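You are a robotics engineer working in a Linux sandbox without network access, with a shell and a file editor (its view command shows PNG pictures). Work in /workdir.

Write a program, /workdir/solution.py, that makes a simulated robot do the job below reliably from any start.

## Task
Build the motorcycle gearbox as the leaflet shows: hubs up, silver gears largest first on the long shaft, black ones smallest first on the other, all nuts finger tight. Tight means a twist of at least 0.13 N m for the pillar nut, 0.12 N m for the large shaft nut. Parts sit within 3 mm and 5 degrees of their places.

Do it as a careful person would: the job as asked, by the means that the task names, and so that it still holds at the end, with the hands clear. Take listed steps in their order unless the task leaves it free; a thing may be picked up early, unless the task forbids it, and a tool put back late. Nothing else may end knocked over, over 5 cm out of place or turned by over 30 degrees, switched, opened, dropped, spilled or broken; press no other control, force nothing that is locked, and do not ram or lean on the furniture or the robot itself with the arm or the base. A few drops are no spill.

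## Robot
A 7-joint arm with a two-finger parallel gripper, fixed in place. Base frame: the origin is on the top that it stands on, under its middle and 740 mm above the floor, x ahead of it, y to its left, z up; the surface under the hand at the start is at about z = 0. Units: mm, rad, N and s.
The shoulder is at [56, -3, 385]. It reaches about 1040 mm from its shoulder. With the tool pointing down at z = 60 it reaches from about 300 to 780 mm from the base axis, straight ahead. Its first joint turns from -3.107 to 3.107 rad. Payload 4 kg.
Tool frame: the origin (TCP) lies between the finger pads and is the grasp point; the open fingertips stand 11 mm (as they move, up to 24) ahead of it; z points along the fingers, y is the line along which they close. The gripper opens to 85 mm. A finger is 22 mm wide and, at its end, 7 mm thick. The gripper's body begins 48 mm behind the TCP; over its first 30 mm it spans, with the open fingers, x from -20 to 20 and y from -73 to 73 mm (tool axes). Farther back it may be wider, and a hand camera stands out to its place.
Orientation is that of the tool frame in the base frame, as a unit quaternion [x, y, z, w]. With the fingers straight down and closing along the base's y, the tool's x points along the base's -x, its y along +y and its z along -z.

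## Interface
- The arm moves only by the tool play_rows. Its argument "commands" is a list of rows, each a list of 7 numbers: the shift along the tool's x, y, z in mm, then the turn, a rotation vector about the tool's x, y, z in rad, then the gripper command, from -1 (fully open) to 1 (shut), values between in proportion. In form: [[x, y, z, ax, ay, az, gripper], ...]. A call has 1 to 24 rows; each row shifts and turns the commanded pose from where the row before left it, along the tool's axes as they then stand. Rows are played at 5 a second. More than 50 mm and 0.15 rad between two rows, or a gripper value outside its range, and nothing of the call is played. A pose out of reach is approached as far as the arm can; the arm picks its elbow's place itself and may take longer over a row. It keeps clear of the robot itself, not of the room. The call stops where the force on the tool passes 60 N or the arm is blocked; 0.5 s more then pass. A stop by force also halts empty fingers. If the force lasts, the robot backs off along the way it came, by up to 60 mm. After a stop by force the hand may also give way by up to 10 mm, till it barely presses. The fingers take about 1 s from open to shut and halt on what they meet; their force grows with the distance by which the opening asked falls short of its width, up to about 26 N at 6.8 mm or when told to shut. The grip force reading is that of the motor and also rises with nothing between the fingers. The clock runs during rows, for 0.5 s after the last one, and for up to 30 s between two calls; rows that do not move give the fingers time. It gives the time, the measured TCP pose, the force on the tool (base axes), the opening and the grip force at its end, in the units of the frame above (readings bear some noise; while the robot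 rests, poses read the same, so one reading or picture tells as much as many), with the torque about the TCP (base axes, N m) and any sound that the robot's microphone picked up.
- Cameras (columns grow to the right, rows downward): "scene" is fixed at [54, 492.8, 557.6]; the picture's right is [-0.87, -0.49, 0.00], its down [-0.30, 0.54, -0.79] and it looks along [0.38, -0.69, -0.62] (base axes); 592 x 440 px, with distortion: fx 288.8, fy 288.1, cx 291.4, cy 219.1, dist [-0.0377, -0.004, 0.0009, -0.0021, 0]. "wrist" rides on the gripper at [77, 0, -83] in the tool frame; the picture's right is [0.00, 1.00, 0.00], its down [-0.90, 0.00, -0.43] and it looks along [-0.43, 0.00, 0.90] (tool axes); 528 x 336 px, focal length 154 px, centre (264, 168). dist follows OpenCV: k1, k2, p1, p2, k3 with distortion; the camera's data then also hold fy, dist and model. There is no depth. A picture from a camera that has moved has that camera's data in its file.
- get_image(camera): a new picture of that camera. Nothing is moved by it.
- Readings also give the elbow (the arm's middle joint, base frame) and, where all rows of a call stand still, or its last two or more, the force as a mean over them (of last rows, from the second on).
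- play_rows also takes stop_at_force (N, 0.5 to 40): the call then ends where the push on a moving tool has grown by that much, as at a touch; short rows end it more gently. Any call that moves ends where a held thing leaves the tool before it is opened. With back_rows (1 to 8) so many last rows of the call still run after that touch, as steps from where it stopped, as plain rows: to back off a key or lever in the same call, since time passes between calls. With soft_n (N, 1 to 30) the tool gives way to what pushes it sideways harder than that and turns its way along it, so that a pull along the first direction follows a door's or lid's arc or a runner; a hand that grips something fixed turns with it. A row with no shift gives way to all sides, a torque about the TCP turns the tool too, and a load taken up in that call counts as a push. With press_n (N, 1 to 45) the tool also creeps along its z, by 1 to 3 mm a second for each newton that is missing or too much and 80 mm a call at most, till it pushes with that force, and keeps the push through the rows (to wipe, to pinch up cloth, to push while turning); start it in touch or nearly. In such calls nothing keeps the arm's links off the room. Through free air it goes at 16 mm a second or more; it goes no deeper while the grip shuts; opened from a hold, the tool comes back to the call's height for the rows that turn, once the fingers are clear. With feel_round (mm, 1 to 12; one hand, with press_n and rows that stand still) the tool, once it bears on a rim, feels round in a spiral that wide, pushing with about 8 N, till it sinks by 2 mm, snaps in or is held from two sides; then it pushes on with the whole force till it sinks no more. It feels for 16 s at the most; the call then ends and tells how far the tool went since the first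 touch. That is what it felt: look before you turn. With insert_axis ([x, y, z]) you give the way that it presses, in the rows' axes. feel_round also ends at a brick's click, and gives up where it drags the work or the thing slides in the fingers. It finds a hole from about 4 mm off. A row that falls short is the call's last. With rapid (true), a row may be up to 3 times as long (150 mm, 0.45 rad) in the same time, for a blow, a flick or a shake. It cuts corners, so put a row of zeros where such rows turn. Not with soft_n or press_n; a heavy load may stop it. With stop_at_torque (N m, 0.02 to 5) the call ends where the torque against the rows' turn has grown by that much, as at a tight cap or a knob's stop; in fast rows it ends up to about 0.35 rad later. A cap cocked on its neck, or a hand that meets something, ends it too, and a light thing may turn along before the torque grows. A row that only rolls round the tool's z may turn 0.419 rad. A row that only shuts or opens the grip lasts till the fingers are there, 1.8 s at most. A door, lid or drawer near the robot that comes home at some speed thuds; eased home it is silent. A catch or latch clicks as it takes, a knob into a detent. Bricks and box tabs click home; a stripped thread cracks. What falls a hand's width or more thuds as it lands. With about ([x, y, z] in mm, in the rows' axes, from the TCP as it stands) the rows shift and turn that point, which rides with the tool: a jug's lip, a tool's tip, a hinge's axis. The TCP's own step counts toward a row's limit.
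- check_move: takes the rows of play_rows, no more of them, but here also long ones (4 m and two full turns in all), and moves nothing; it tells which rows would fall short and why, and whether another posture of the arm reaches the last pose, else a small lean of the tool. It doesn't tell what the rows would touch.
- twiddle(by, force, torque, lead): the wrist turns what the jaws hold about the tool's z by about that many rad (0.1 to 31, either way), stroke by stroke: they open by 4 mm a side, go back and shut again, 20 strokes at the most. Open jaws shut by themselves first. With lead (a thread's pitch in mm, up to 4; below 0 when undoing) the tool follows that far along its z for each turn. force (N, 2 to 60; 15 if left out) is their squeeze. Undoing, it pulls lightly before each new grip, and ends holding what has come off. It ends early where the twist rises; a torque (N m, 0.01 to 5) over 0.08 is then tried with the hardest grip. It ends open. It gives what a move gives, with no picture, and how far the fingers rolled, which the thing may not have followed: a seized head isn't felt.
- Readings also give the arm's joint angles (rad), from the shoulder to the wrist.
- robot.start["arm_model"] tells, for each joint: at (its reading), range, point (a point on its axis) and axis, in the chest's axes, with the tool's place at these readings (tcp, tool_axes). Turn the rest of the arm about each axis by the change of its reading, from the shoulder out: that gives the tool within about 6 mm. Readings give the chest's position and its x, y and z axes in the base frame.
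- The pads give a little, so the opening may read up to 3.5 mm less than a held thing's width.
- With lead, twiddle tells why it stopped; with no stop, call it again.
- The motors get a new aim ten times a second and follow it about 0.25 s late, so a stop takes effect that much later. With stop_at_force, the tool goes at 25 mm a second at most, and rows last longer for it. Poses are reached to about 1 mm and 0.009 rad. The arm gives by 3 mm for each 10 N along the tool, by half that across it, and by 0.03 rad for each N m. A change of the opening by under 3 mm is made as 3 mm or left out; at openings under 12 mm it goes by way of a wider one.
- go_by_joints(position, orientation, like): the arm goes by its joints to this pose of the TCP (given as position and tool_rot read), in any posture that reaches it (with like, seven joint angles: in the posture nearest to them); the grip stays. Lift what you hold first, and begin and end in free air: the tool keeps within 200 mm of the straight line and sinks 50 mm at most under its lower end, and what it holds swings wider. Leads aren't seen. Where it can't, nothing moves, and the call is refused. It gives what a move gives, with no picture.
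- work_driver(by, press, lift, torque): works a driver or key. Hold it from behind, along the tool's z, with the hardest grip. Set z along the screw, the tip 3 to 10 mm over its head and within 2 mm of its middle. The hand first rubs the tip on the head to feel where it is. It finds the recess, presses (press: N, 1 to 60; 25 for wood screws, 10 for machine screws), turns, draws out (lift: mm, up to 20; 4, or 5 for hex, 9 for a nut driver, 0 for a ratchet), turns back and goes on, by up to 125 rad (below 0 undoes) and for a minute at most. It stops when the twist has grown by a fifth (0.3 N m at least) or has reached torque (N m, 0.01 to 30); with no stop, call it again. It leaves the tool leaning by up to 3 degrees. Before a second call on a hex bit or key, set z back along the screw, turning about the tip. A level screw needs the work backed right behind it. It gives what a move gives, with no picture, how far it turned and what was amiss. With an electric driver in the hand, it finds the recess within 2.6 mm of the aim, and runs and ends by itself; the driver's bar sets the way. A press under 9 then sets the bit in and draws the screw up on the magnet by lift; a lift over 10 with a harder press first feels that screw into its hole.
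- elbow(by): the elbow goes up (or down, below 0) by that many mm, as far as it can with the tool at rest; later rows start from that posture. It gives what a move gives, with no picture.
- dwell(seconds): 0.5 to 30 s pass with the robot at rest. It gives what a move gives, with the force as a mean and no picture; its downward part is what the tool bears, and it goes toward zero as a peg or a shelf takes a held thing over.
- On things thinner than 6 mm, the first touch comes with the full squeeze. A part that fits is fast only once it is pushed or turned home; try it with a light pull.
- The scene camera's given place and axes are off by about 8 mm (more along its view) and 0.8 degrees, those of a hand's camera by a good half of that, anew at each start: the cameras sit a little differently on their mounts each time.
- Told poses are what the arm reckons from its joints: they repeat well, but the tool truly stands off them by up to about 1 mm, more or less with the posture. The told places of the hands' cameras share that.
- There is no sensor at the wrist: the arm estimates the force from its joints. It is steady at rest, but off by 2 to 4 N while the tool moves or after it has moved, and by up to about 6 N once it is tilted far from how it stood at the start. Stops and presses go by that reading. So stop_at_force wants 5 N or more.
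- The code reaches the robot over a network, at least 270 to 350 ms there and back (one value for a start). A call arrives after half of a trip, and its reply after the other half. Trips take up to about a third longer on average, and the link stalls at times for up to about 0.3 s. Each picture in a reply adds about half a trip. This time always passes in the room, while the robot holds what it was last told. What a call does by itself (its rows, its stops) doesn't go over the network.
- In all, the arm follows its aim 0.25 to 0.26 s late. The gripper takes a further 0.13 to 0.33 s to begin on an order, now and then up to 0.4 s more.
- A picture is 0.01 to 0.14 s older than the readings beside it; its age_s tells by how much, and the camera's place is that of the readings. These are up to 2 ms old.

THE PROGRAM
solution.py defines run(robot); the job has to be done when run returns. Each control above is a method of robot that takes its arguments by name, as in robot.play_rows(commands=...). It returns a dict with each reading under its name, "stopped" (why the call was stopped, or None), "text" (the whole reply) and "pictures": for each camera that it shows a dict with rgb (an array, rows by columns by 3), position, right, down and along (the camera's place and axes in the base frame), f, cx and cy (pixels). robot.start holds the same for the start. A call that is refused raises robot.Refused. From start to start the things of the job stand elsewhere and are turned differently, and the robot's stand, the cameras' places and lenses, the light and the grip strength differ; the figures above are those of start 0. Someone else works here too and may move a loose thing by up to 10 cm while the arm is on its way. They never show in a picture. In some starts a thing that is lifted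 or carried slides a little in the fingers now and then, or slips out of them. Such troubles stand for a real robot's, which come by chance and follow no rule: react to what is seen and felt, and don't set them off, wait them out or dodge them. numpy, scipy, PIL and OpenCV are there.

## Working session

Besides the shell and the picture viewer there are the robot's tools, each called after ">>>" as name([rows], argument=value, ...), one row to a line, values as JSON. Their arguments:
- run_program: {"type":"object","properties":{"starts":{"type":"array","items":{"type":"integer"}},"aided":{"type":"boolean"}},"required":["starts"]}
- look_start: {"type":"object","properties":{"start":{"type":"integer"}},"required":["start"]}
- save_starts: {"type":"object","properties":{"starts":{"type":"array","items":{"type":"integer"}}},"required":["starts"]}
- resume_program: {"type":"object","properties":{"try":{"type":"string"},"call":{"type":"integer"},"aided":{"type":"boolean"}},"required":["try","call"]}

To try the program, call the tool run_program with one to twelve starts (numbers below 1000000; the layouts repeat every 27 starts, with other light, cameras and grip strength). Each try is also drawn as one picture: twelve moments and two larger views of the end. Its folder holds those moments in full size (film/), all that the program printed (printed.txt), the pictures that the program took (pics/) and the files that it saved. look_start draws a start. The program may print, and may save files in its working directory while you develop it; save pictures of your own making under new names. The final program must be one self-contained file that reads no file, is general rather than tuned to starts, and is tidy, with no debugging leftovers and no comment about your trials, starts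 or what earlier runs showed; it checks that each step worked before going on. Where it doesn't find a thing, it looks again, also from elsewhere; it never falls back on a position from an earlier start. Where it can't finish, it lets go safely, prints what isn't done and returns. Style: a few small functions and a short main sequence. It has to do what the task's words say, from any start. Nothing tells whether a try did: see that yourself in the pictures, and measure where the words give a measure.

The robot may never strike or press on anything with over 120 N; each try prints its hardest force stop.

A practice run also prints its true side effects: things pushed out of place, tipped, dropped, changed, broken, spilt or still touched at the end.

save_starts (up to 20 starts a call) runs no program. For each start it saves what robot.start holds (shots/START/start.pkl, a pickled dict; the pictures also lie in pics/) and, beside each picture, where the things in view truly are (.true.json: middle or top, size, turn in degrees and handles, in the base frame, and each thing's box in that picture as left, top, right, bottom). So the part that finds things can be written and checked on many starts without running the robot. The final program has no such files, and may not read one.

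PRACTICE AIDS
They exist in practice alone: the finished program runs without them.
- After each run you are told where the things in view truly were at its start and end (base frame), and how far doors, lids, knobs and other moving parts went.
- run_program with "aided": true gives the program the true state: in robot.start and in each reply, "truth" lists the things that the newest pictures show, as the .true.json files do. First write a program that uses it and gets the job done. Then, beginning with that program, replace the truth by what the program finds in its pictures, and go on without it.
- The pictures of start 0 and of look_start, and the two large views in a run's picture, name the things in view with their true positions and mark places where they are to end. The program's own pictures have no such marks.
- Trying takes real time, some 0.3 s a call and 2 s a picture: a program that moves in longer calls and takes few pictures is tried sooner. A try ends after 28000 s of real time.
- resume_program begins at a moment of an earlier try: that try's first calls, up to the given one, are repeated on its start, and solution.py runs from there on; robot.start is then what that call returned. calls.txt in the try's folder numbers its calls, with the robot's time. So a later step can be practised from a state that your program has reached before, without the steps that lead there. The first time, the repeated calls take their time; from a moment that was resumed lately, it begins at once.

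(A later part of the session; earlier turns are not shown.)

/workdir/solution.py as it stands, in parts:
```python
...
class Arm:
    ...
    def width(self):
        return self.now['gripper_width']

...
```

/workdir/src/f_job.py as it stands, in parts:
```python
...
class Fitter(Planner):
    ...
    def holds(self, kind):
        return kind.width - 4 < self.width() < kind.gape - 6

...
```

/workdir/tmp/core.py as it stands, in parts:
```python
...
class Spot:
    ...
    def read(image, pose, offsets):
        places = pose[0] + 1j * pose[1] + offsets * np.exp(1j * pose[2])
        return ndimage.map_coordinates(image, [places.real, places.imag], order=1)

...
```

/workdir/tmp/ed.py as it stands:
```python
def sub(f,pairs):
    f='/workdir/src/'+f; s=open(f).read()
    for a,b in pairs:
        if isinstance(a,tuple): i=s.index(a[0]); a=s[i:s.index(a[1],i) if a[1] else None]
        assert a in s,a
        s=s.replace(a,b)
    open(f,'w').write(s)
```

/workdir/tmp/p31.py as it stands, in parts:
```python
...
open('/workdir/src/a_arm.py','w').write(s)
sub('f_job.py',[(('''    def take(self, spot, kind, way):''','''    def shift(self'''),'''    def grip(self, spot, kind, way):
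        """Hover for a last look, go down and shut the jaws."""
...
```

```bash
cd /workdir; sed -n 1,110p src/c_parts.py; cat tmp/dbg.py
```

```text
# ---------------------------------------------------------------- the parts

def circle(count):
    return level(np.linspace(0, 2 * np.pi, count, endpoint=False))


def stack(*discs):
    return [(0, 0, z, radius) for z, radius in discs]


class Kind:
    """A part. Its shape is the hull of level discs (x, y, z, radius). It is gripped across `width` by jaws
    opened `play` wider, with the fingertips no lower than `floor` and `beyond` its middle."""

    def __init__(self, name, discs, colour, width, floor, teeth=0, beyond=0, play=12):
        self.name, self.discs, self.colour, self.teeth = name, np.array(discs, float), colour, teeth
        self.width, self.gape, self.floor, self.beyond = width, width + play, floor, beyond
        self.radius = np.max(np.hypot(*self.discs[:, :2].T) + self.discs[:, 3])
        self.height = self.discs[:, 2].max()
        points = self.discs[:, None, :3] + self.discs[:, None, 3:] * np.vstack([COMPASS, COMPASS[::2] / 2])
        self.points = points.reshape(-1, 3)[np.unique(points.reshape(-1, 3) // 4, axis=0, return_index=True)[1]]

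    def balls(self, foot, yaw):
        return np.c_[foot + self.points @ turn('Z', yaw).T, np.full(len(self.points), .5)]

    def upturned(self):
        """The same part lying on its hub, to be gripped by the rim."""
        discs = self.discs * [1, 1, -1, 1] + [0, 0, self.height, 0]
        return Kind(self.name, discs.clip(0, [0, 0, self.height, 99]), self.colour, 2 * self.radius, 2.5, beyond=6)

    def tumbled(self):
        """The same part lying any way, to be gripped wherever the jaws meet it."""
        return Kind(self.name, self.discs, self.colour, 10, 3, play=np.clip(2 * self.radius + 8, 35, 75))


def gear(name, teeth, colour, shadow):
    hub = min(13, teeth - 3)
    return Kind(name, stack((-shadow, teeth + 1), (10, teeth + 1), (18, hub)), colour, 2 * hub, 10.8, teeth)


COMPASS = circle(24)
# Colours: brightness, green over red, green over blue, all set against the bench; then the edge's blur (px).
SILVER, STEEL, BLACK = (.68, -.2, -.14, -.1), (.15, -.21, -.14, .1), (-.58, -.19, -.12, -.45)
BRASS, RED, BLUE, POLISHED = (.38, -.34, .25, 1.2), (.47, -.48, -.09, .3), (.3, .22, -.62, .5), (.9, -.19, -.14, -.6)
SILVER_GEARS = [gear(f'{size} silver gear', teeth, SILVER, -1)
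                for size, teeth in (('largest', 30), ('large', 26), ('small', 22), ('smallest', 18))]
BLACK_GEARS = [gear(f'{size} black gear', teeth, BLACK, teeth / 8)
               for size, teeth in (('smallest', 12), ('small', 16), ('large', 20), ('largest', 24))]
SPROCKET = Kind('front sprocket', stack((0, 29.5), (4.5, 29.5), (16, 13)), STEEL, 26, 9, 14)
BEARING = Kind('shaft bearing', stack((3.5, 16), (9, 16)), RED, 32, 2)
PILLAR_NUT = Kind('pillar nut', stack((-2, 10), (11, 9)), BRASS, 17, 3)
SHAFT_NUT = Kind('large shaft nut', stack((-2.5, 13), (11, 12)), BLACK, 22, 3)
BRIDGE = Kind('bearing bridge', [(x, 0, z, np.interp(abs(x), [21, 70], [22.5, 14])) for x in range(-70, 71, 7) for z in (0, 12)],
              BLUE, 45, 2.5)
SLEEVE = Kind('pillar sleeve', stack(*((z, 9.5) for z in np.linspace(0, 76, 9))), POLISHED, 19, 52)
LYING = Kind('pillar sleeve', [(x, 9.5 * y, 9.5 + 9.5 * z, 0) for x in np.linspace(-38, 38, 9) for y, z, _ in circle(12)],
             POLISHED, 19, 2, beyond=-12)
ENDWAYS = Kind('pillar sleeve', LYING.discs, POLISHED, 76, 7)     # a lying sleeve, gripped by its ends
ASKEW = Kind('bearing bridge', BRIDGE.discs, BLUE, 45, 2.5, play=35)     # the bridge, gripped at a slant
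ROUND = [*SILVER_GEARS, *BLACK_GEARS, SPROCKET, BEARING, PILLAR_NUT, SHAFT_NUT]


def fit_outline(view, pixels, free, kind):
    """Lay a kind's shape over the free sides of a patch: its foot, its yaw, and how far size and shape are off (px)."""
    support = (view.ground(cv2.convexHull(pixels)[:, 0]) @ COMPASS.T).max(0)
    foot, yaw = 2 * support @ COMPASS / len(COMPASS), np.angle(support @ (COMPASS @ [1, 1j, 0]) ** 2) / 2
    scale = view.origin[2] / (view.origin[2] - kind.discs[:, 2:3])
    for _ in range(4):
        arms = kind.discs[:, :2] @ level(yaw + np.array([0, np.pi / 2]))
        reach = (view.origin + (foot + arms - view.origin) * scale) @ COMPASS.T + kind.discs[:, 3:] * scale
        outer, misses = reach.argmax(0), support - reach.max(0)
        slopes = scale[outer] * np.c_[COMPASS[:, :2], np.cross(arms[outer], COMPASS)[:, 2], np.ones(len(COMPASS))]
        step = np.linalg.lstsq(slopes[free], misses[free], rcond=None)[0]
        foot, yaw = foot + [*step[:2], 0], yaw + step[2]
    pixel = np.linalg.norm(foot - view.origin) / view.f
    return foot, yaw, step[3] / pixel, np.std((misses - slopes @ step)[free]) / pixel


def toothing(view, foot, kind):
    """How plainly the rim shows just this kind's number of teeth."""
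    rim = foot + 7 * UP + np.array([(kind.radius - inset) * circle(128) for inset in (0, 1, 2)])
    power = abs(np.fft.rfft(view.sample(view.light, rim).mean(0))) ** 2
    return np.clip(np.sqrt(power[kind.teeth] / (np.delete(power, kind.teeth)[8:33].mean() + 1e-6)) - 2, 0, 4)


def guess_patch(view, pixels, free, kinds, slack=1):
    """What a patch could be, by colour, size, shape and teeth: {kind: (score, foot, yaw)}."""
    tone, tint = view.tone[pixels[:, 1], pixels[:, 0]], view.tint[pixels[:, 1], pixels[:, 0]]
    colour = np.array([np.percentile(tone, 85), max(np.percentile(tint[:, 0], 10), -.5), np.median(tint[:, 1])])
    guesses = {}
    for kind in kinds:
        score = 14 - np.sum(((colour - kind.colour[:3]) / [.27, .08, .08] / slack) ** 2)
        if score > 0:
            foot, yaw, size, shape = fit_outline(view, pixels, free, kind)
            score -= (((size - kind.colour[3]) / .55) ** 2 + (shape / .5) ** 2) / slack ** 2
        if score > 0:
            guesses[kind] = free.mean() * (score + (2 * toothing(view, foot, kind) if kind.teeth else 0)), foot, yaw
    return guesses


def patches(view, mask, kinds, slack):
    """Guesses for each patch of the mask that is wholly in view."""
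    inside = ndimage.binary_erosion(view.within(750))
    labels, _ = ndimage.label(mask, np.ones((3, 3)))
    for label, box in enumerate(ndimage.find_objects(labels), 1):
        pixels = np.argwhere(labels[box] == label) + [box[0].start, box[1].start]
        if len(pixels) > 15 and inside[tuple(pixels.T)].all():
            yield guess_patch(view, pixels[:, ::-1].astype('i4'), np.ones(len(COMPASS), bool), kinds, slack)


# ======== practice wrapper
import time, pickle, traceback, functools
np.set_printoptions(precision=1, suppress=True, linewidth=220)
_L = {'f': None, 'n': 0, 'd': 0, 'pics': 0}
def _log(*a):
    if _L['f'] is None: _L['f'] = open('log.txt', 'w')
    print(' ' * _L['d'], *a, file=_L['f'], flush=True)
def _s(x):
    if isinstance(x, Step): return f'{x.kind.name}@{x.along}'
    if isinstance(x, Kind): return x.name
    if isinstance(x, Spot): return f'<{x.kind.name} {x.foot} y{np.degrees(x.yaw):.0f} s{x.scores[x.kind]:.0f} n{len(x.sightings)}>'
    if isinstance(x, Way): return f'(gap {x.gap:.1f} h{np.degrees(x.heading):.0f} l{np.degrees(x.lean):.0f} z{x.extent:.1f})'
    if isinstance(x, (tuple, list)): return ' '.join(map(_s, x))
    if isinstance(x, np.ndarray): return str(x) if x.ndim == 1 else f'h{np.degrees(np.arctan2(x[0,1],-x[1,1])):.0f}l{np.degrees(np.arcsin(x[2,0])):.0f}'
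    if isinstance(x, float): return f'{x:.2f}'
    if isinstance(x, View) or callable(x): return ''
    return str(x)
def _wrap(cls, name, result=False):
    f = getattr(cls, name)
    @functools.wraps(f)
    def g(self, *a, **k):
        if not result: _log(f'{name} {_s(a)} [call {_L["n"]} t={self.now["clock"]:.0f} pic {_L["pics"]}]')
        _L['d'] += 1
        try: r = f(self, *a, **k)
        except Trouble as e:
            if not hasattr(e, 'told'): e.told = 1; _log('TROUBLE', e)
            raise
        finally: _L['d'] -= 1
        if result: _log(f'{name} -> {_s(r)}')
        if name == 'fit': _log('DONE', _s(a), [(t['centre'], t.get('tilt')) for t in self.now.get('truth', []) if t['name'].endswith(a[0].kind.name)])
        if name == 'prepare': _log('PARTS', self.middle, np.degrees(self.yaw), self.mount, _s(self.parts()))
        return r
    setattr(cls, name, g)
for _n in 'prepare fit take put_on regrip check_fall hover turn_over make_room screw withdraw set_down look_at travel'.split():
    if hasattr(Fitter, _n): _wrap(Fitter, _n)
for _n in 'find astray find_tumbled plan plan_shift way_to_screw stroke lower press_home'.split(): _wrap(Fitter, _n, True)
_br = Fitter.route
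def _route(self, p, R):
    r = _br(self, p, R)
    stops = [self.joints(), *r]
    path = pose_at(np.vstack([np.linspace(a, b, 24) for a, b in zip(stops, stops[1:])]))
    g = np.minimum(clearance(self.obstacles(), hand_boxes(0, self.opening) + self.load, *path), self.space.wall_gaps(*path[:2]))
    if g.min() < min(0, g[0], g[-1]): _log(f'TIGHT route {g.min():.0f} ({g[0]:.0f} {g[-1]:.0f}) n{len(r)} from {_s(self.p)} {_s(self.R)}')
    return r
Fitter.route = _route
class _Robot:
    def __init__(s, r): s.r, s.start, s.Refused = r, r.start, r.Refused
    def __getattr__(s, name):
        def call(**k):
            try: o = getattr(s.r, name)(**k)
            except s.r.Refused as e: _log('refused', name, str(e)[:100]); raise
            _L['n'] += 1
            if name == 'get_image': _L['pics'] += 1; s.pics.append(o['pictures']['wrist']); return o
            std = ('clock', 'position', 'tool_rot', 'force', 'moment', 'gripper_width', 'grip_force', 'joint angles', 'elbow', 'joints allow', 'chest', 'stops so', 'mean force', 'truth')
            extra = ' '.join(l for l in o['text'].split('\n') if not l.startswith(std))[:230]
            opts = {a: b for a, b in k.items() if a in ('stop_at_force', 'stop_at_torque', 'feel_round')}
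            if name != 'go_by_joints' or o['stopped'] or extra or np.linalg.norm(o['force']) > 10:
                _log(f'. {_L["n"]} {len(k.get("commands", []))}r {opts or ""} p={np.array(o["position"])} F={np.array(o["force"])} Mz={o["moment"][2]} w={o["gripper_width"]} q3={o["joint angles"][2]:.1f} {extra}' + (f' q={o["joint angles"]}' if name == 'go_by_joints' else ''))
            return o
        return call
_run = run
def run(robot):
    r = _Robot(robot); r.pics = []
    try: _run(r)
    except Exception: _log('CRASH', traceback.format_exc()); print('CRASH', traceback.format_exc()[-400:])
    finally:
        pickle.dump(r.pics, open('pics.pkl', 'wb')); _log('END cpu', time.process_time())
```

```bash
cd /workdir; ls runs | tail -40; sed -n 1,140p runs/035_start363/log.txt | cut -c1-200
```

```text
035_start364
035_start365
035_start366
035_start367
035_start368
035_start369
035_start370
035_start371
035_start373
035_start374
035_start375
036_start399
036_start400
036_start401
036_start402
036_start403
036_start404
036_start405
036_start406
036_start407
037_start399
037_start400
038_start363
038_start364
038_start367
038_start374
038_start405
038_start406
039_start363
039_start364
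039_start374
039_start400
039_start405
039_start406
040_start363
040_start364
040_start400
040_start405
040_start406
040_start407
 withdraw  [call 0 t=0 pic 0]
 prepare  [call 0 t=0 pic 0]
  . 1 1r  p=[320.7 331.1 356.6] F=[0. 0. 0.] Mz=0.0 w=30.3 q3=-0.1 
  . 2 1r  p=[320.7 331.1 356.6] F=[0. 0. 0.] Mz=0.0 w=30.3 q3=-0.1 
  . 3 1r  p=[320.7 331.1 356.6] F=[0. 0. 0.] Mz=-0.01 w=30.3 q3=-0.1 
  look_at [316. 328.   0.] 420 0.00 [call 4 t=4 pic 1]
   travel [268.6 267.3 337. ] h52l0 [call 4 t=4 pic 1]
  look_at [ -4. 352.   0.] 420 0.00 [call 6 t=12 pic 2]
   travel [ 45.8 293.3 337. ] h130l-0 [call 6 t=12 pic 2]
  look_at [516.  80.   0.] 420 0.00 [call 8 t=16 pic 3]
   travel [440.2  66.7 337. ] h10l0 [call 8 t=16 pic 3]
  look_at [316.  48.   0.] 420 0.00 [call 10 t=22 pic 4]
   travel [240.3  33.8 337. ] h11l0 [call 10 t=22 pic 4]
  look_at [116. 576.   0.] 420 0.00 [call 12 t=25 pic 5]
   travel [108.5 499.4 337. ] h84l0 [call 12 t=25 pic 5]
  look_at [604. 384.   0.] 420 0.00 [call 15 t=31 pic 6]
   travel [541.1 339.6 337. ] h35l-0 [call 15 t=31 pic 6]
  look_at [796. 104.   0.] 420 0.00 [call 17 t=36 pic 7]
   travel [742.9  96.5 319.9] h8l15 [call 17 t=36 pic 7]
  look_at [852. 424.   0.] 420 0.00 [call 19 t=40 pic 8]
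   travel [724.1 355.5 333.7] h28l30 [call 19 t=40 pic 8]
  look_at [452. 584.   0.] 420 0.00 [call 21 t=43 pic 9]
   travel [409.1 520.1 337. ] h56l0 [call 21 t=43 pic 9]
  look_at [732. 592.   0.] 420 0.00 [call 24 t=49 pic 10]
   travel [623.2 496.1 333.7] h41l30 [call 24 t=49 pic 10]
  look_at [-132.  504.    0.] 420 0.00 [call 26 t=53 pic 11]
   travel [-72.3 455.4 337. ] h141l0 [call 26 t=53 pic 11]
    refused go_by_joints it found no way there; nothing moved
    . 28 9r  p=[-71.5 455.4 337.3] F=[ 1.3  0.9 -0.2] Mz=0.09 w=30.3 q3=-0.4 
  look_at [-68. 232.   0.] 420 0.00 [call 29 t=60 pic 12]
   travel [ 66.6 229.4 295.1] h179l30 [call 29 t=60 pic 12]
  look_at [421.4 180.4   0. ] 330 -1.60 [call 31 t=68 pic 13]
   travel [389.1 250.2 247. ] h-65l0 [call 31 t=68 pic 13]
  look_at [356. 256.   0.] 280 -1.60 [call 33 t=82 pic 14]
   travel [307.4 315.7 197. ] h-51l0 [call 33 t=82 pic 14]
  look_at [408.9 301.8   0. ] 300 0 [call 35 t=84 pic 15]
   travel [350.7 251.4 217. ] h41l0 [call 35 t=84 pic 15]
  look_at [303.1 210.2   0. ] 330 0 [call 37 t=92 pic 16]
   travel [244.8 159.8 247. ] h41l0 [call 37 t=92 pic 16]
  look_at [356. 256.   0.] 280 1.60 [call 39 t=94 pic 17]
   travel [408.  199.3 197. ] h133l0 [call 39 t=94 pic 17]
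  look_at [290.6 331.6   0. ] 330 1.60 [call 41 t=102 pic 18]
   travel [355.1 289.5 247. ] h147l0 [call 41 t=102 pic 18]
 PARTS [400.2 252.    0. ] 0.06830570067676144 [-1.  -2.7 -4.5 10.9  9.4  0.2] <largest silver gear [389.3 412.3   0. ] y-67 s45 n11> <smallest black gear [-75.8 343.7   0. ] y-84 s35 n10> <large silv
 withdraw  [call 43 t=104 pic 19]
 fit largest silver gear@21 [call 43 t=104 pic 19]
   look_at [389.3 412.3   0. ] 219.00 0 [call 43 t=104 pic 19]
    travel [341.3 352.2 136. ] h51l0 [call 43 t=104 pic 19]
  find -> <largest silver gear [389.7 411.7   0. ] y48 s83 n12>
  plan -> (gap 15.8 h393 l0 z0.0) (gap 2.7 h30 l0 z61.0)
  take <largest silver gear [389.7 411.7   0. ] y48 s83 n12> largest silver gear (gap 15.8 h393 l0 z0.0) [call 45 t=117 pic 20]
   . 46 1r  p=[341.2 352.2 136. ] F=[-0.7 -0.3 -0.3] Mz=-0.01 w=38.5 q3=0.0 
   travel [389.7 411.7 124.8] h33l0 [call 46 t=125 pic 20]
   . 49 2r  p=[390.6 412.6  74.7] F=[ 1.2  0.2 -0.2] Mz=-0.01 w=38.5 q3=-0.0 
   . 50 1r {'stop_at_force': 7} p=[390.4 412.2  34.5] F=[0.  0.6 1.4] Mz=0.14 w=38.5 q3=-0.0 
   . 51 1r  p=[390.5 412.1  34.7] F=[ 0.8 -0.2  1.4] Mz=0.17 w=25.9 q3=-0.0 
   . 52 2r  p=[389.8 412.1 114.6] F=[ 0.1  0.3 -3.2] Mz=0.09 w=25.9 q3=-0.0 
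  put_on largest silver gear@21 [ 0.  -0.  34.8] (gap 2.7 h30 l0 z61.0) [call 52 t=135 pic 21]
   travel [421.2 252.  199.8] h30l-0 [call 52 t=135 pic 21]
    . 55 3r {'stop_at_force': 7} p=[422.4 251.1 158.6] F=[-0.1  1.5 -2.4] Mz=-0.07 w=25.9 q3=-0.0 stopped in row 2: the force on the tool changed by as much as was asked; the commanded pose now lies o
    . 56 2r {'feel_round': 4} p=[422.6 251.2  91. ] F=[-0.3  1.1 -0.5] Mz=0.03 w=25.9 q3=-0.0 the tool went since the first touch: [0.0, -0.3, 0.0] stopped in row 2: it sank and bears again, or is hel
    . 57 1r {'stop_at_force': 7} p=[422.7 250.8  95.3] F=[-0.4  1.4 -1.9] Mz=0.06 w=25.9 q3=-0.0 
   lower -> 61.00
   . 58 1r  p=[422.8 251.   96. ] F=[-0.6 -0.7  1.2] Mz=-0.06 w=36.3 q3=-0.0 
   press_home -> 0
 DONE largest silver gear@21 []
 withdraw  [call 58 t=156 pic 21]
  . 59 3r  p=[423.2 251.1 195.4] F=[ 0.1 -1.4 -0.5] Mz=-0.04 w=36.3 q3=-0.0 
 fit smallest black gear@-21 [call 59 t=158 pic 21]
   look_at [-75.8 343.7   0. ] 201.00 0 [call 59 t=158 pic 21]
    travel [-15.5 295.8 118. ] h142l0 [call 59 t=158 pic 21]
     refused go_by_joints it found no way there; nothing moved
     . 60 17r  p=[-15.4 295.4 117.7] F=[0.6 0.2 1. ] Mz=0.0 w=36.3 q3=-0.3 
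  find -> <smallest black gear [-75.8 343.    0. ] y-31 s74 n12>
  plan -> (gap 12.2 h164 l0 z0.0) (gap 2.5 h45 l0 z41.0)
  take <smallest black gear [-75.8 343.    0. ] y-31 s74 n12> smallest black gear (gap 12.2 h164 l0 z0.0) [call 61 t=163 pic 22]
   . 62 1r  p=[-14.9 295.7 117.6] F=[0.2 0.8 0.6] Mz=0.0 w=30.3 q3=-0.3 
   travel [-75.8 343.  124.8] h164l0 [call 62 t=168 pic 22]
    refused go_by_joints it found no way there; nothing moved
    . 63 4r  p=[-75.4 343.  124.1] F=[-0.1  0.2  0.8] Mz=0.06 w=30.3 q3=-0.5 
   . 65 2r  p=[-75.1 342.6  73.5] F=[1.2 0.4 0.9] Mz=0.07 w=30.3 q3=-0.3 
   . 66 1r {'stop_at_force': 7} p=[-75.4 342.6  33.4] F=[-0.4  0.6  1.7] Mz=0.08 w=30.3 q3=-0.2 
   . 67 1r  p=[-75.7 342.5  34. ] F=[-1.   0.3  2.3] Mz=0.07 w=18.9 q3=-0.2 
   . 68 2r  p=[-75.5 342.4 114. ] F=[-0.8  0.1  0.4] Mz=-0.01 w=18.9 q3=-0.4 
  put_on smallest black gear@-21 [ 0.  -0.  34.8] (gap 2.5 h45 l0 z41.0) [call 68 t=177 pic 23]
   travel [379.2 252.  199.8] h45l0 [call 68 t=177 pic 23]
    . 70 3r {'stop_at_force': 7} p=[380.2 251.6  76.4] F=[ 4.2 -0.2  0.9] Mz=-0.01 w=18.9 q3=-0.0 
   lower -> 41.00
   . 71 1r  p=[378.8 252.3  75.9] F=[-0.3  0.9  0.8] Mz=0.05 w=28.9 q3=-0.0 
   press_home -> 0
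 DONE smallest black gear@-21 []
 withdraw  [call 71 t=188 pic 23]
  . 72 3r  p=[379.2 252.4 195.5] F=[-0.1 -0.2  0.8] Mz=-0.13 w=28.9 q3=-0.0 
 fit large silver gear@21 [call 72 t=189 pic 23]
   look_at [776.3 204.    0. ] 215.00 0 [call 72 t=189 pic 23]
    travel [702.3 182.9 132. ] h16l0 [call 72 t=189 pic 23]
  find -> <large silver gear [776.2 203.4   0. ] y-38 s61 n6>
  plan -> (gap 26.6 h22 l8 z0.1) (gap 2.3 h30 l8 z59.0)
  take <large silver gear [776.2 203.4   0. ] y-38 s61 n6> large silver gear (gap 26.6 h22 l8 z0.1) [call 74 t=193 pic 24]
   . 75 1r  p=[702.1 183.  132.1] F=[0.5 0.2 0.3] Mz=0.0 w=37.7 q3=0.0 
   travel [765.  198.8 125.2] h22l8 [call 75 t=198 pic 24]
   . 78 2r  p=[770.6 201.2  75. ] F=[0.  0.8 1.1] Mz=-0.06 w=37.7 q3=-0.0 
   . 79 1r {'stop_at_force': 7} p=[776.2 202.9  36.1] F=[0.9 0.3 0.1] Mz=0.12 w=37.7 q3=-0.0 
   . 80 1r  p=[776.3 202.8  36.4] F=[0.8 0.  0.5] Mz=0.12 w=25.9 q3=-0.0 
   . 81 2r  p=[765.4 198.9 113.5] F=[ 0.8  0.5 -0.7] Mz=-0.08 w=25.9 q3=-0.0 
  put_on large silver gear@21 [-5.4 -0.  35.7] (gap 2.3 h30 l8 z59.0) [call 81 t=208 pic 25]
   travel [421.5 252.2 201.1] h30l8 [call 81 t=208 pic 25]
    . 83 3r {'stop_at_force': 7} p=[421.5 250.9  95.2] F=[-0.3 -3.2 -1. ] Mz=0.08 w=25.9 q3=-0.0 
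   lower -> 59.00
   . 84 1r  p=[421.7 252.   95.3] F=[0.1 0.4 1. ] Mz=0.02 w=35.9 q3=-0.0 
   press_home -> 0
 DONE large silver gear@21 []
 withdraw  [call 84 t=219 pic 25]
  . 85 3r  p=[421.4 252.3 195.4] F=[-0.2  0.4 -0.6] Mz=-0.14 w=35.9 q3=-0.0 
 fit small black gear@-21 [call 85 t=221 pic 25]
   look_at [ 56.6 435.9   0. ] 205.00 0 [call 85 t=221 pic 25]
    travel [ 95.6 369.5 122. ] h120l0 [call 85 t=221 pic 25]
  find -> <small black gear [ 56.7 435.8   0. ] y-34 s122 n14>
  plan -> (gap 29.0 h86 l0 z0.0) (gap 5.7 h0 l0 z41.0)
  take <small black gear [ 56.7 435.8   0. ] y-34 s122 n14> small black gear (gap 29.0 h86 l0 z0.0) [call 87 t=225 pic 26]
   . 88 1r  p=[ 96.  369.6 121.8] F=[-0.3 -0.3  0. ] Mz=0.01 w=39.2 q3=-0.0 
   travel [ 56.7 435.8 124.8] h86l0 [call 88 t=227 pic 26]
   . 91 2r  p=[ 56.7 436.3  74.6] F=[-0.8  0.6  0.7] Mz=-0.03 w=39.2 q3=-0.0 
   . 92 1r {'stop_at_force': 7} p=[ 56.8 436.5  34.5] F=[ 0.6 -0.4  0.1] Mz=-0.03 w=39.2 q3=-0.0 
   . 93 1r  p=[ 56.8 436.5  34.8] F=[ 0.7 -0.4  0.2] Mz=-0.01 w=25.5 q3=-0.0 
   . 94 2r  p=[ 56.8 436.1 114.9] F=[-0.4 -0.5  0.4] Mz=-0.11 w=25.5 q3=-0.0 
  put_on small black gear@-21 [ 0.  -0.  34.8] (gap 5.7 h0 l0 z41.0) [call 94 t=238 pic 27]
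   travel [379.2 252.  199.8] h0l0 [call 94 t=238 pic 27]
    . 96 3r {'stop_at_force': 7} p=[379.5 252.1 150.7] F=[ 0.9 -0.5  1.2] Mz=-0.02 w=25.5 q3=0.0 stopped in row 2: the force on the tool changed by as much as was asked; the commanded pose now lies on
    . 97 2r {'feel_round': 4} p=[381.4 251.   85.1] F=[-1.3 -0.9  2.2] Mz=0.01 w=25.5 q3=0.0 the tool went since the first touch: [0.6, -0.3, -63.9] stopped in row 2: it sank and bears again, or is he
    . 98 1r {'stop_at_force': 7} p=[381.4 251.   85.1] F=[-0.3  0.2  1.4] Mz=-0.05 w=25.5 q3=0.0 stopped in row 1: the force on the tool changed by as much as was asked; the commanded pose now lies on
    . 99 1r  p=[381.4 251.   84.9] F=[-0.7 -0.3  4.5] Mz=-0.05 w=25.5 q3=0.0 
    . 100 2r  p=[381.4 251.1  84.8] F=[-1.5 -0.6  4.8] Mz=-0.05 w=25.5 q3=-0.0 
    . 101 4r  p=[381.5 250.7  84.8] F=[-1.1 -0.5  6.1] Mz=-0.03 w=25.5 q3=0.1 
    . 102 2r  p=[381.5 250.8  84.7] F=[-0.9 -0.8  5.2] Mz=0.01 w=25.5 q3=0.0 
    . 103 1r {'stop_at_force': 7} p=[381.4 250.9  85. ] F=[-1.1 -0.6  3.3] Mz=0.07 w=25.5 q3=0.0 stopped in row 1: the force on the tool changed by as much as was asked; the commanded pose now lies on
    . 104 1r  p=[381.4 250.9  84.7] F=[-1.6 -0.9  6. ] Mz=0.07 w=25.5 q3=0.0 
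    . 105 2r  p=[381.3 251.1  84.6] F=[-1.5 -1.6  6.7] Mz=-0.07 w=25.5 q3=-0.0 
    . 106 4r  p=[381.5 250.6  84.8] F=[-1.2  1.5  4.1] Mz=-0.02 w=25.5 q3=0.1 
    . 107 2r  p=[381.4 250.8  84.6] F=[-0.6  0.7  5.6] Mz=0.01 w=25.5 q3=0.0 
```

```bash
cd /workdir; python - <<'E'
import glob,re,collections
W=collections.defaultdict(list)
for f in sorted(glob.glob('runs/03[0-9]_start*/log.txt')):
    kind=None; inp=False
    for l in open(f):
        m=re.match(r'\s*put_on (.*?)@',l)
        if m: kind=m.group(1); inp=True; continue
        if re.match(r'\s*(lower ->|DONE|TROUBLE)',l): inp=False
        if inp:
            m=re.search(r' w=([\d.]+)',l)
            if m: W[kind].append(float(m.group(1)))
import numpy as np
for k,v in W.items():
    v=np.array(v); print(k,len(v),np.percentile(v,[0,1,5,50,95,99,100]).round(1))
E
cat src/a_arm.py | sed -n 95,182p; grep -n "fit bearing bridge" -A150 runs/040_start363/log.txt | grep -v "^\S*\s*\(travel\|look_at\)" | cut -c1-170 | head -120
```

```text
smallest black gear 89 [ 0.   0.  18.  18.5 18.9 18.9 18.9]
pillar nut 106 [16.6 16.6 16.6 17.3 19.6 19.7 19.7]
largest silver gear 89 [ 0.   0.  25.2 25.4 26.1 27.8 40. ]
large silver gear 64 [ 0.   0.   3.8 25.5 26.1 40.4 40.5]
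small black gear 123 [ 0.   0.  25.1 25.5 26.  36.7 40. ]
small silver gear 59 [ 0.  14.6 25.2 25.6 26.1 31.8 39.6]
large black gear 96 [25.2 25.2 25.2 25.5 26.  26.1 26.1]
smallest silver gear 45 [ 0.   0.  25.2 25.5 26.1 26.1 26.1]
largest black gear 82 [ 0.   0.  25.2 25.6 26.1 28.8 38.8]
pillar sleeve 143 [ 0.   0.  18.3 18.5 18.9 18.9 18.9]
bearing bridge 84 [45.1 45.1 45.1 45.2 45.6 45.9 45.9]
shaft bearing 124 [ 0.   0.   0.  31.6 45.6 46.  46.8]
front sprocket 48 [ 0.   0.  25.2 25.6 26.  26.1 26.1]
large shaft nut 45 [ 0.   9.6 21.8 22.1 25.2 25.3 25.4]
    fore = upper @ turn('YZ', q[..., 3], -q[..., 4])
    R = fore @ turn('YZ', q[..., 5], np.pi - q[..., 6])
    elbow = SHOULDER + UPPER_ARM * upper[..., 2]
    return elbow + FOREARM * fore[..., 2] + HAND * R[..., 2], R, elbow


class Arm:
    """The robot's controls in the base frame. Keeps the commanded pose (p, R), which rows start from."""

    def __init__(self, robot):
        self.robot, self.now, self.opening = robot, robot.start, 85.
        self.p, self.R = self.measured()

    def measured(self):
        return np.array(self.now['position']), Rotation.from_quat(self.now['tool_rot']).as_matrix()

    def joints(self):
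        return np.array(self.now['joint angles'])

    def width(self):
        return self.now['gripper_width']

    def arrived(self, p, R):
        """Note where a call meant to end; False if it ended elsewhere."""
        at, axes = self.measured()
        miss = max(np.linalg.norm(at - p), 30 * np.linalg.norm(axes - R))
        there = miss < 8 and not self.now['stopped'] and 'out of reach' not in self.now['text']
        self.p, self.R = (p, R) if there else (at, axes)
        return there or (miss < 5 and not self.now['stopped'])

    def play(self, rows, **options):
        self.now = self.robot.play_rows(commands=[[*map(float, row), 1 - self.opening / 42.5] for row in rows], **options)

    def follow(self, poses, **options):
        """Move through the poses in rows; False if the arm fell short."""
        rows, ends, p, R = [], [], self.p, self.R
        for goal, axes in poses:
            spin = Rotation.from_matrix(R.T @ axes).as_rotvec()
            count = int(max(np.linalg.norm(goal - p) / 45, np.linalg.norm(spin) / .145)) + 1
            for end in np.linspace(p, goal, count + 1)[1:]:
                rows.append([*R.T @ (end - p), *spin / count])
                p, R = end, R @ Rotation.from_rotvec(spin / count).as_matrix()
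                ends.append((p, R))
        for first in range(0, len(rows), 24):
            self.play(rows[first:first + 24], **options)
            if not self.arrived(*ends[first:first + 24][-1]):
                return False
        return True

    def line(self, goal, **options):
        return self.follow([(goal, self.R)], **options)

    def twist(self, centre, angle, **options):
        """Turn about the upright through `centre`; the angle really made."""
        p, R = self.p, self.R
        turns = turn('Z', np.linspace(0, angle, int(abs(angle) / .14) + 2)[1:])
        self.follow([(centre + Z @ (p - centre), Z @ R) for Z in turns], **options)
        return angle / 2 + Rotation.from_matrix(self.R @ (turn('Z', angle / 2) @ R).T).as_rotvec()[2]

    def feel(self, reach, force):
        """Press down lightly and feel round for the hole."""
        self.play(np.zeros((2, 6)), press_n=force, feel_round=reach, insert_axis=(-self.R[2]).tolist())
        self.p, self.R = self.measured()

    def jaws(self, opening):
        self.opening = min(float(opening), 85.)
        self.follow([(self.p, self.R)])

    def by_joints(self, q):
        p, R, _ = pose_at(q)
        self.now = self.robot.go_by_joints(position=p.tolist(), like=q.tolist(),
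                                           orientation=Rotation.from_matrix(R).as_quat().tolist())
        return self.arrived(p, R)

    def swing(self, q):
        """Go to these joint angles in nearly straight stretches, so that the robot takes no way of its own;
        by rows where its own body keeps it from going by its joints. False if the arm fell short."""
        way = pose_at(np.linspace(self.joints(), q, 9))[0]
        bow = np.linalg.norm((way - np.linspace(way[0], way[-1], 9)) * [1, 1, 4], axis=1).max()
        with suppress(self.robot.Refused):
            there = all(map(self.by_joints, np.linspace(self.joints(), q, int(np.sqrt(bow / 100)) + 2)[1:]))
            if there or "robot's body" not in self.now['text']:
                return there
        p, R, _ = pose_at(np.linspace(wrist_like(posture(self.p, self.R)[0], self.joints()), q, 400))
        turns = Rotation.from_matrix(R[:-1].swapaxes(1, 2) @ R[1:]).magnitude()
        rows = np.maximum(np.linalg.norm(np.diff(p, axis=0), axis=1) / 40, turns / .12).cumsum()
        return self.follow((p[i], R[i]) for i in np.r_[np.searchsorted(rows, np.arange(1, rows[-1])), -1])

88: fit bearing bridge@0 [call 72 t=194 pic 23]
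91-  find -> <bearing bridge [178.6 316.5   0. ] y2 s155 n16>
92-  plan -> (gap 28.8 h2 l0 z0.0) (gap 16.9 h0 l0 z96.0)
93-  take <bearing bridge [178.6 316.5   0. ] y2 s155 n16> bearing bridge (gap 28.8 h2 l0 z0.0) [call 75 t=201 pic 24]
94-   . 76 1r  p=[151.3 244.7 182.8] F=[-0.5  1.5 -0.2] Mz=-0.02 w=57.7 q3=0.0 
96-   . 79 2r  p=[179.7 316.8  64.4] F=[-0.5  1.   2.5] Mz=0.03 w=57.7 q3=0.0 
97-   . 80 1r {'stop_at_force': 7} p=[179.9 316.9  23.9] F=[-0.8 -0.3  2.4] Mz=0.07 w=57.7 q3=0.0 
98-   . 81 1r  p=[180.2 316.8  24.2] F=[2.6 0.1 2.6] Mz=-0.03 w=45.1 q3=0.0 
99-   . 82 2r  p=[179.9 316.2 104.6] F=[ 0.6  0.1 -1.7] Mz=-0.14 w=45.1 q3=0.0 
100-  put_on bearing bridge@0 [ 0.  -0.  24.3] (gap 16.9 h0 l0 z96.0) [call 82 t=216 pic 25]
101-   hover bearing bridge@0 [ 0.  -0.  24.3] (gap 16.9 h0 l0 z96.0) [call 82 t=216 pic 25]
103-     . 83 0r  p=[362.2 311.7 194.8] F=[2.4 0.2 2.2] Mz=0.0 w=23.7 q3=-0.0 heard: thud stopped: the held thing left the tool; the commanded pose is now the measured on
104-     TROUBLE a move was cut short
105- withdraw  [call 83 t=219 pic 25]
106-  . 84 1r  p=[357.  313.3 233.3] F=[ 0.   0.6 -0.9] Mz=-0.14 w=0.0 q3=-0.0 
107-  . 85 1r  p=[357.2 313.4 233.2] F=[ 0.4  0.6 -0.9] Mz=-0.12 w=28.9 q3=-0.0 
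108: fit bearing bridge@0 [call 85 t=222 pic 25]
113-  find -> <bearing bridge [339.2 321.3   0. ] y-2 s27 n2>
114-  plan -> (gap -9.9 h-2 l0 z0.0) (gap 16.9 h0 l0 z96.0)
127-  plan -> (gap -9.9 h-2 l0 z0.0) (gap 16.9 h0 l0 z96.0)
128-  take <bearing bridge [339.2 321.3   0. ] y-2 s68 n8> bearing bridge (gap -9.9 h-2 l0 z0.0) [call 101 t=245 pic 33]
129-   . 102 1r  p=[326.8 190.2 316.9] F=[ 0.4 -0.5  1.1] Mz=-0.06 w=57.0 q3=-0.0 
131-   . 105 2r  p=[337.2 321.6  65.1] F=[-0.3  0.3  0.1] Mz=0.09 w=57.0 q3=0.0 
132-   . 106 1r {'stop_at_force': 7} p=[336.9 322.7  44.1] F=[ 0.7  1.5 -0.1] Mz=-0.05 w=57.0 q3=0.0 stopped in row 1: the force on the tool changed by as much as was ask
133-   TROUBLE the fingers missed the bearing bridge
134- withdraw  [call 106 t=255 pic 34]
135-  . 107 4r  p=[336.8 320.5 194.3] F=[-0.3  0.2  1. ] Mz=0.07 w=57.0 q3=0.0 
136: fit bearing bridge@0 [call 107 t=258 pic 34]
139-  find -> <bearing bridge [339.5 321.3   0. ] y-2 s101 n10>
140-  plan -> (gap -10.0 h178 l0 z0.0) (gap 16.9 h0 l0 z96.0)
153-  plan -> (gap -10.0 h178 l0 z0.0) (gap 16.9 h0 l0 z96.0)
154-  take <bearing bridge [339.5 321.3   0. ] y-2 s142 n16> bearing bridge (gap -10.0 h178 l0 z0.0) [call 121 t=280 pic 41]
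155-   . 122 1r  p=[326.9 189.8 317. ] F=[-1.4  0.1  0.7] Mz=-0.03 w=57.0 q3=-0.0 
157-   . 125 2r  p=[340.2 320.6  64.3] F=[-0.9  1.2  1.2] Mz=0.04 w=57.0 q3=-0.0 
158-   . 126 1r {'stop_at_force': 7} p=[340.4 321.9  43.3] F=[-2.   1.9  4.1] Mz=-0.02 w=57.0 q3=-0.0 stopped in row 1: the force on the tool changed by as much as was as
159-   TROUBLE the fingers missed the bearing bridge
160- withdraw  [call 126 t=294 pic 42]
161-  . 127 4r  p=[341.2 317.8 195.1] F=[-0.2  0.1  0.6] Mz=-0.06 w=57.0 q3=-0.1 
162- withdraw  [call 127 t=296 pic 42]
163- . 128 2r  p=[341. 317. 280.] F=[ 0.4 -0.1 -0.7] Mz=-0.05 w=57.0 q3=-0.1 
164- END cpu 35.88265697
```

```bash
cd /workdir; grep -h -A22 "turn_over" runs/0[2-4]*/log.txt | grep -E "turn_over|take |w=" | cut -c1-130 | awk '/turn_over/{print} /w=/{match($0,/w=[0-9.]+/); printf "%s ", substr($0,RSTART,RLENGTH)} /take /{print ""; print}' | head -60; python - <<'E'
import glob,re,collections
W=collections.defaultdict(list)
for f in sorted(glob.glob('/workdir/runs/0[2-4][0-9]_start*/log.txt')):
    L=open(f).read().split('\n')
    for i,l in enumerate(L):
        m=re.match(r'\s*take <.*?> (.*?) \(gap',l)
        if m:
            ws=[]
            for k in L[i+1:i+14]:
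                if re.match(r'\s*(put_on|set_down)',k):
                    W[m.group(1)].append(ws[-1]); break
                if 'TROUBLE' in k: break
                mm=re.search(r' w=([\d.]+)',k)
                if mm: ws.append(float(mm.group(1)))
import numpy as np
for k,v in W.items():
    print(k,len(v),sorted(collections.Counter(np.round(v).astype(int).tolist()).items()))
E
```

```text
 turn_over <small black gear [133.8 512.8   0. ] y60 s112 n10> [call 47 t=111 pic 21]

  take <small black gear [133.8 512.8   0. ] y60 s112 n10> small black gear (gap 4.4 h375 l58 z0.0) [call 47 t=111 pic 21]
w=46.5 w=45.9 w=45.9 w=45.9 w=45.9 w=35.3 w=35.3 w=35.3 w=35.3 w=35.3 w=35.3 w=45.9  turn_over <front sprocket [390.6 147.3   0. ] y-55 s95 n12> [call 83 t=191 pic 27]

  take <front sprocket [390.6 147.3   0. ] y-55 s95 n12> front sprocket (gap 11.9 h65 l58 z0.0) [call 83 t=191 pic 27]
w=70.7 w=70.7 w=70.7 w=56.1 w=0.0 w=28.8 w=28.8 
 take <front sprocket [381.2 148.7   0. ] y-90 s61 n2> front sprocket (gap 26.2 h30 l8 z0.0) [call 98 t=223 pic 30]
w=38.1 w=38.1 w=38.1  turn_over <largest black gear [ 49.6 426.9   0. ] y-8 s147 n14> [call 113 t=253 pic 33]

  take <largest black gear [ 49.6 426.9   0. ] y-8 s147 n14> largest black gear (gap 11.9 h-8 l58 z0.0) [call 113 t=253 pic 33]
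w=62.0 w=62.0 w=62.0 w=62.0 w=62.0 w=51.5 w=51.5 w=51.5 w=51.5 w=51.5 w=61.7 w=61.7  turn_over <largest black gear [ -1.3 454.1   0. ] y44 s169 n6> [call 147 t=333 pic 40]

  take <largest black gear [ -1.3 454.1   0. ] y44 s169 n6> largest black gear (gap 12.6 h59 l58 z0.0) [call 147 t=333 pic 40]
w=62.9 w=62.9 w=62.9 w=62.9 w=62.9 w=51.1 w=51.1 w=51.1 w=51.1 w=51.1 w=51.1  turn_over <largest black gear [ -4.3 448.4   0. ] y-39 s170 n6> [call 189 t=431 pic 47]

  take <largest black gear [ -4.3 448.4   0. ] y-39 s170 n6> largest black gear (gap 12.9 h-9 l58 z0.0) [call 189 t=431 pic 47]
w=62.0 w=62.0 w=62.0  turn_over <largest black gear [ -3.9 448.6   0. ] y-12 s203 n7> [call 196 t=458 pic 48]

  take <largest black gear [ -3.9 448.6   0. ] y-12 s203 n7> largest black gear (gap 12.9 h-12 l58 z0.0) [call 196 t=458 pic 48]
w=62.0 w=62.0 w=62.0  turn_over <largest black gear [ -3.9 448.7   0. ] y-30 s237 n8> [call 203 t=484 pic 49]

  take <largest black gear [ -3.9 448.7   0. ] y-30 s237 n8> largest black gear (gap 12.9 h-15 l58 z0.0) [call 203 t=484 pic 49]
w=62.0 w=62.0 w=62.0  turn_over <largest black gear [ -4.  448.4   0. ] y24 s272 n9> [call 210 t=510 pic 50]

  take <largest black gear [ -4.  448.4   0. ] y24 s272 n9> largest black gear (gap 12.9 h54 l58 z0.0) [call 210 t=510 pic 50]
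w=62.0 w=62.0 w=62.0 w=62.0 w=62.0 w=51.1 w=51.1 w=51.1 w=51.1 w=51.1 w=51.1  turn_over <largest silver gear [297.5  76.5   0. ] y12 s78 n10> [call 54 t=134 pic 21]

  take <largest silver gear [297.5  76.5   0. ] y12 s78 n10> largest silver gear (gap 11.6 h72 l58 z0.0) [call 54 t=134 pic 21]
w=73.6 w=73.6 w=73.6 w=63.2 w=63.2 w=63.2 w=63.2 w=63.2 w=63.2 w=63.2 w=63.2 w=73.6  turn_over <smallest black gear [273.1 818.6   0. ] y-16 s100 n12> [call 91 t=237 pic 27]

  take <smallest black gear [273.1 818.6   0. ] y-16 s100 n12> smallest black gear (gap 14.6 h74 l58 z0.0) [call 91 t=237 pic 27]
w=38.0 w=37.6 w=37.6 w=27.6 w=27.6 w=27.6 w=27.6 w=27.6 w=38.0 w=38.0  turn_over <smallest silver gear [279.8 191.5   0. ] y88 s115 n13> [call 129 t=320 pic 33]

  take <smallest silver gear [279.8 191.5   0. ] y88 s115 n13> smallest silver gear (gap 0.7 h88 l58 z0.0) [call 129 t=320 pic 33]
w=49.6 w=49.6 w=49.6 w=39.2 w=39.2 w=39.2 w=39.2 w=39.2 w=39.2 w=39.2 w=39.2 w=49.2  turn_over <smallest silver gear [ -3.8 644.    0. ] y30 s172 n6> [call 195 t=475 pic 48]

  take <smallest silver gear [ -3.8 644.    0. ] y30 s172 n6> smallest silver gear (gap 10.5 h135 l58 z0.0) [call 195 t=475 pic 48
w=50.0 w=50.0 w=50.0 w=39.2 w=39.2 w=39.2 w=39.2 w=39.2 w=49.2 w=49.2  turn_over <largest silver gear [  38.7 -249.9    0. ] y71 s57 n5> [call 43 t=103 pic 18]

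  take <largest silver gear [  38.7 -249.9    0. ] y71 s57 n5> largest silver gear (gap 17.6 h191 l-8 z0.0) [call 43 t=103 pic 18]
w=74.5 w=74.8 w=74.8 w=63.5 w=63.5 w=63.5 w=74.0 w=74.0 
 take <largest silver gear [434.5 423.1   0. ] y-1 s55 n2> largest silver gear (gap 47.8 h45 l0 z0.0) [call 61 t=148 pic 21]
 turn_over <smallest black gear [505.9 309.3   0. ] y-33 s108 n13> [call 75 t=174 pic 24]

  take <smallest black gear [505.9 309.3   0. ] y-33 s108 n13> smallest black gear (gap 14.6 h57 l58 z0.0) [call 75 t=174 pic 24]
w=36.5 w=36.5 w=36.5 w=27.5 w=27.5 w=27.5 w=37.2 w=37.2 
 take <smallest black gear [544.1 224.4   0. ] y-31 s57 n2> smallest black gear (gap 47.8 h30 l0 z0.0) [call 97 t=221 pic 27]
w=30.5  turn_over <smallest silver gear [ 169.6 -319.     0. ] y79 s72 n10> [call 114 t=256 pic 30]

  take <smallest silver gear [ 169.6 -319.     0. ] y79 s72 n10> smallest silver gear (gap 13.9 h334 l58 z0.0) [call 114 t=256 pic
w=50.5 w=50.5 w=50.5 w=39.5 w=39.5 w=39.5 w=39.5 w=39.5 w=39.5 w=49.5 w=49.5  turn_over <smallest silver gear [ 150.1 -442.2    0. ] y6 s106 n7> [call 183 t=409 pic 45]

  take <smallest silver gear [ 150.1 -442.2    0. ] y6 s106 n7> smallest silver gear (gap 13.9 h246 l58 z0.0) [call 183 t=409 pic 
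w=49.2 w=49.2 w=49.2 w=39.2 w=39.2 w=39.2 w=39.2 w=39.2 w=49.2 w=49.2  turn_over <largest silver gear [739.   39.1   0. ] y59 s53 n7> [call 52 t=132 pic 21]

  take <largest silver gear [739.   39.1   0. ] y59 s53 n7> largest silver gear (gap 11.6 h374 l58 z0.0) [call 52 t=132 pic 21]
w=74.5 w=74.5 w=74.5 w=63.7 w=63.7 w=63.7 w=74.0 w=74.0 
 take <largest silver gear [ 495.  -305.5    0. ] y12 s41 n2> largest silver gear (gap 46.7 h330 l8 z0.0) [call 74 t=182 pic 24]
w=38.1  turn_over <largest silver gear [ 567.8 -339.5    0. ] y4 s90 n7> [call 119 t=272 pic 39]
pillar sleeve 176 [(18, 73), (19, 99), (76, 4)]
small black gear 84 [(25, 12), (26, 69), (35, 3)]
front sprocket 63 [(24, 1), (25, 8), (26, 54)]
largest black gear 78 [(25, 22), (26, 53), (51, 2), (52, 1)]
largest silver gear 105 [(25, 27), (26, 70), (63, 2), (64, 6)]
smallest black gear 121 [(15, 1), (18, 41), (19, 59), (25, 1), (27, 7), (28, 12)]
smallest silver gear 83 [(25, 21), (26, 56), (39, 5), (40, 1)]
large silver gear 84 [(25, 23), (26, 60), (55, 1)]
small silver gear 79 [(25, 19), (26, 60)]
large black gear 74 [(25, 17), (26, 57)]
bearing bridge 81 [(45, 66), (46, 15)]
shaft bearing 162 [(31, 29), (32, 133)]
pillar nut 132 [(17, 51), (18, 1), (19, 45), (20, 35)]
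large shaft nut 58 [(22, 27), (24, 6), (25, 25)]
```

```bash
cd /workdir/tmp; python - <<'E'
from ed import sub
sub('f_job.py',[("return kind.width - 4 < self.width() < kind.gape - 6","return kind.width - 3 < self.width() < kind.gape - 6")])
E
cd /workdir; tmp/build.sh final; cp solution.py tmp/final_041.py; rm -rf tmp/src_041; cp -r src tmp/src_041
```

```text
1268 solution.py
```

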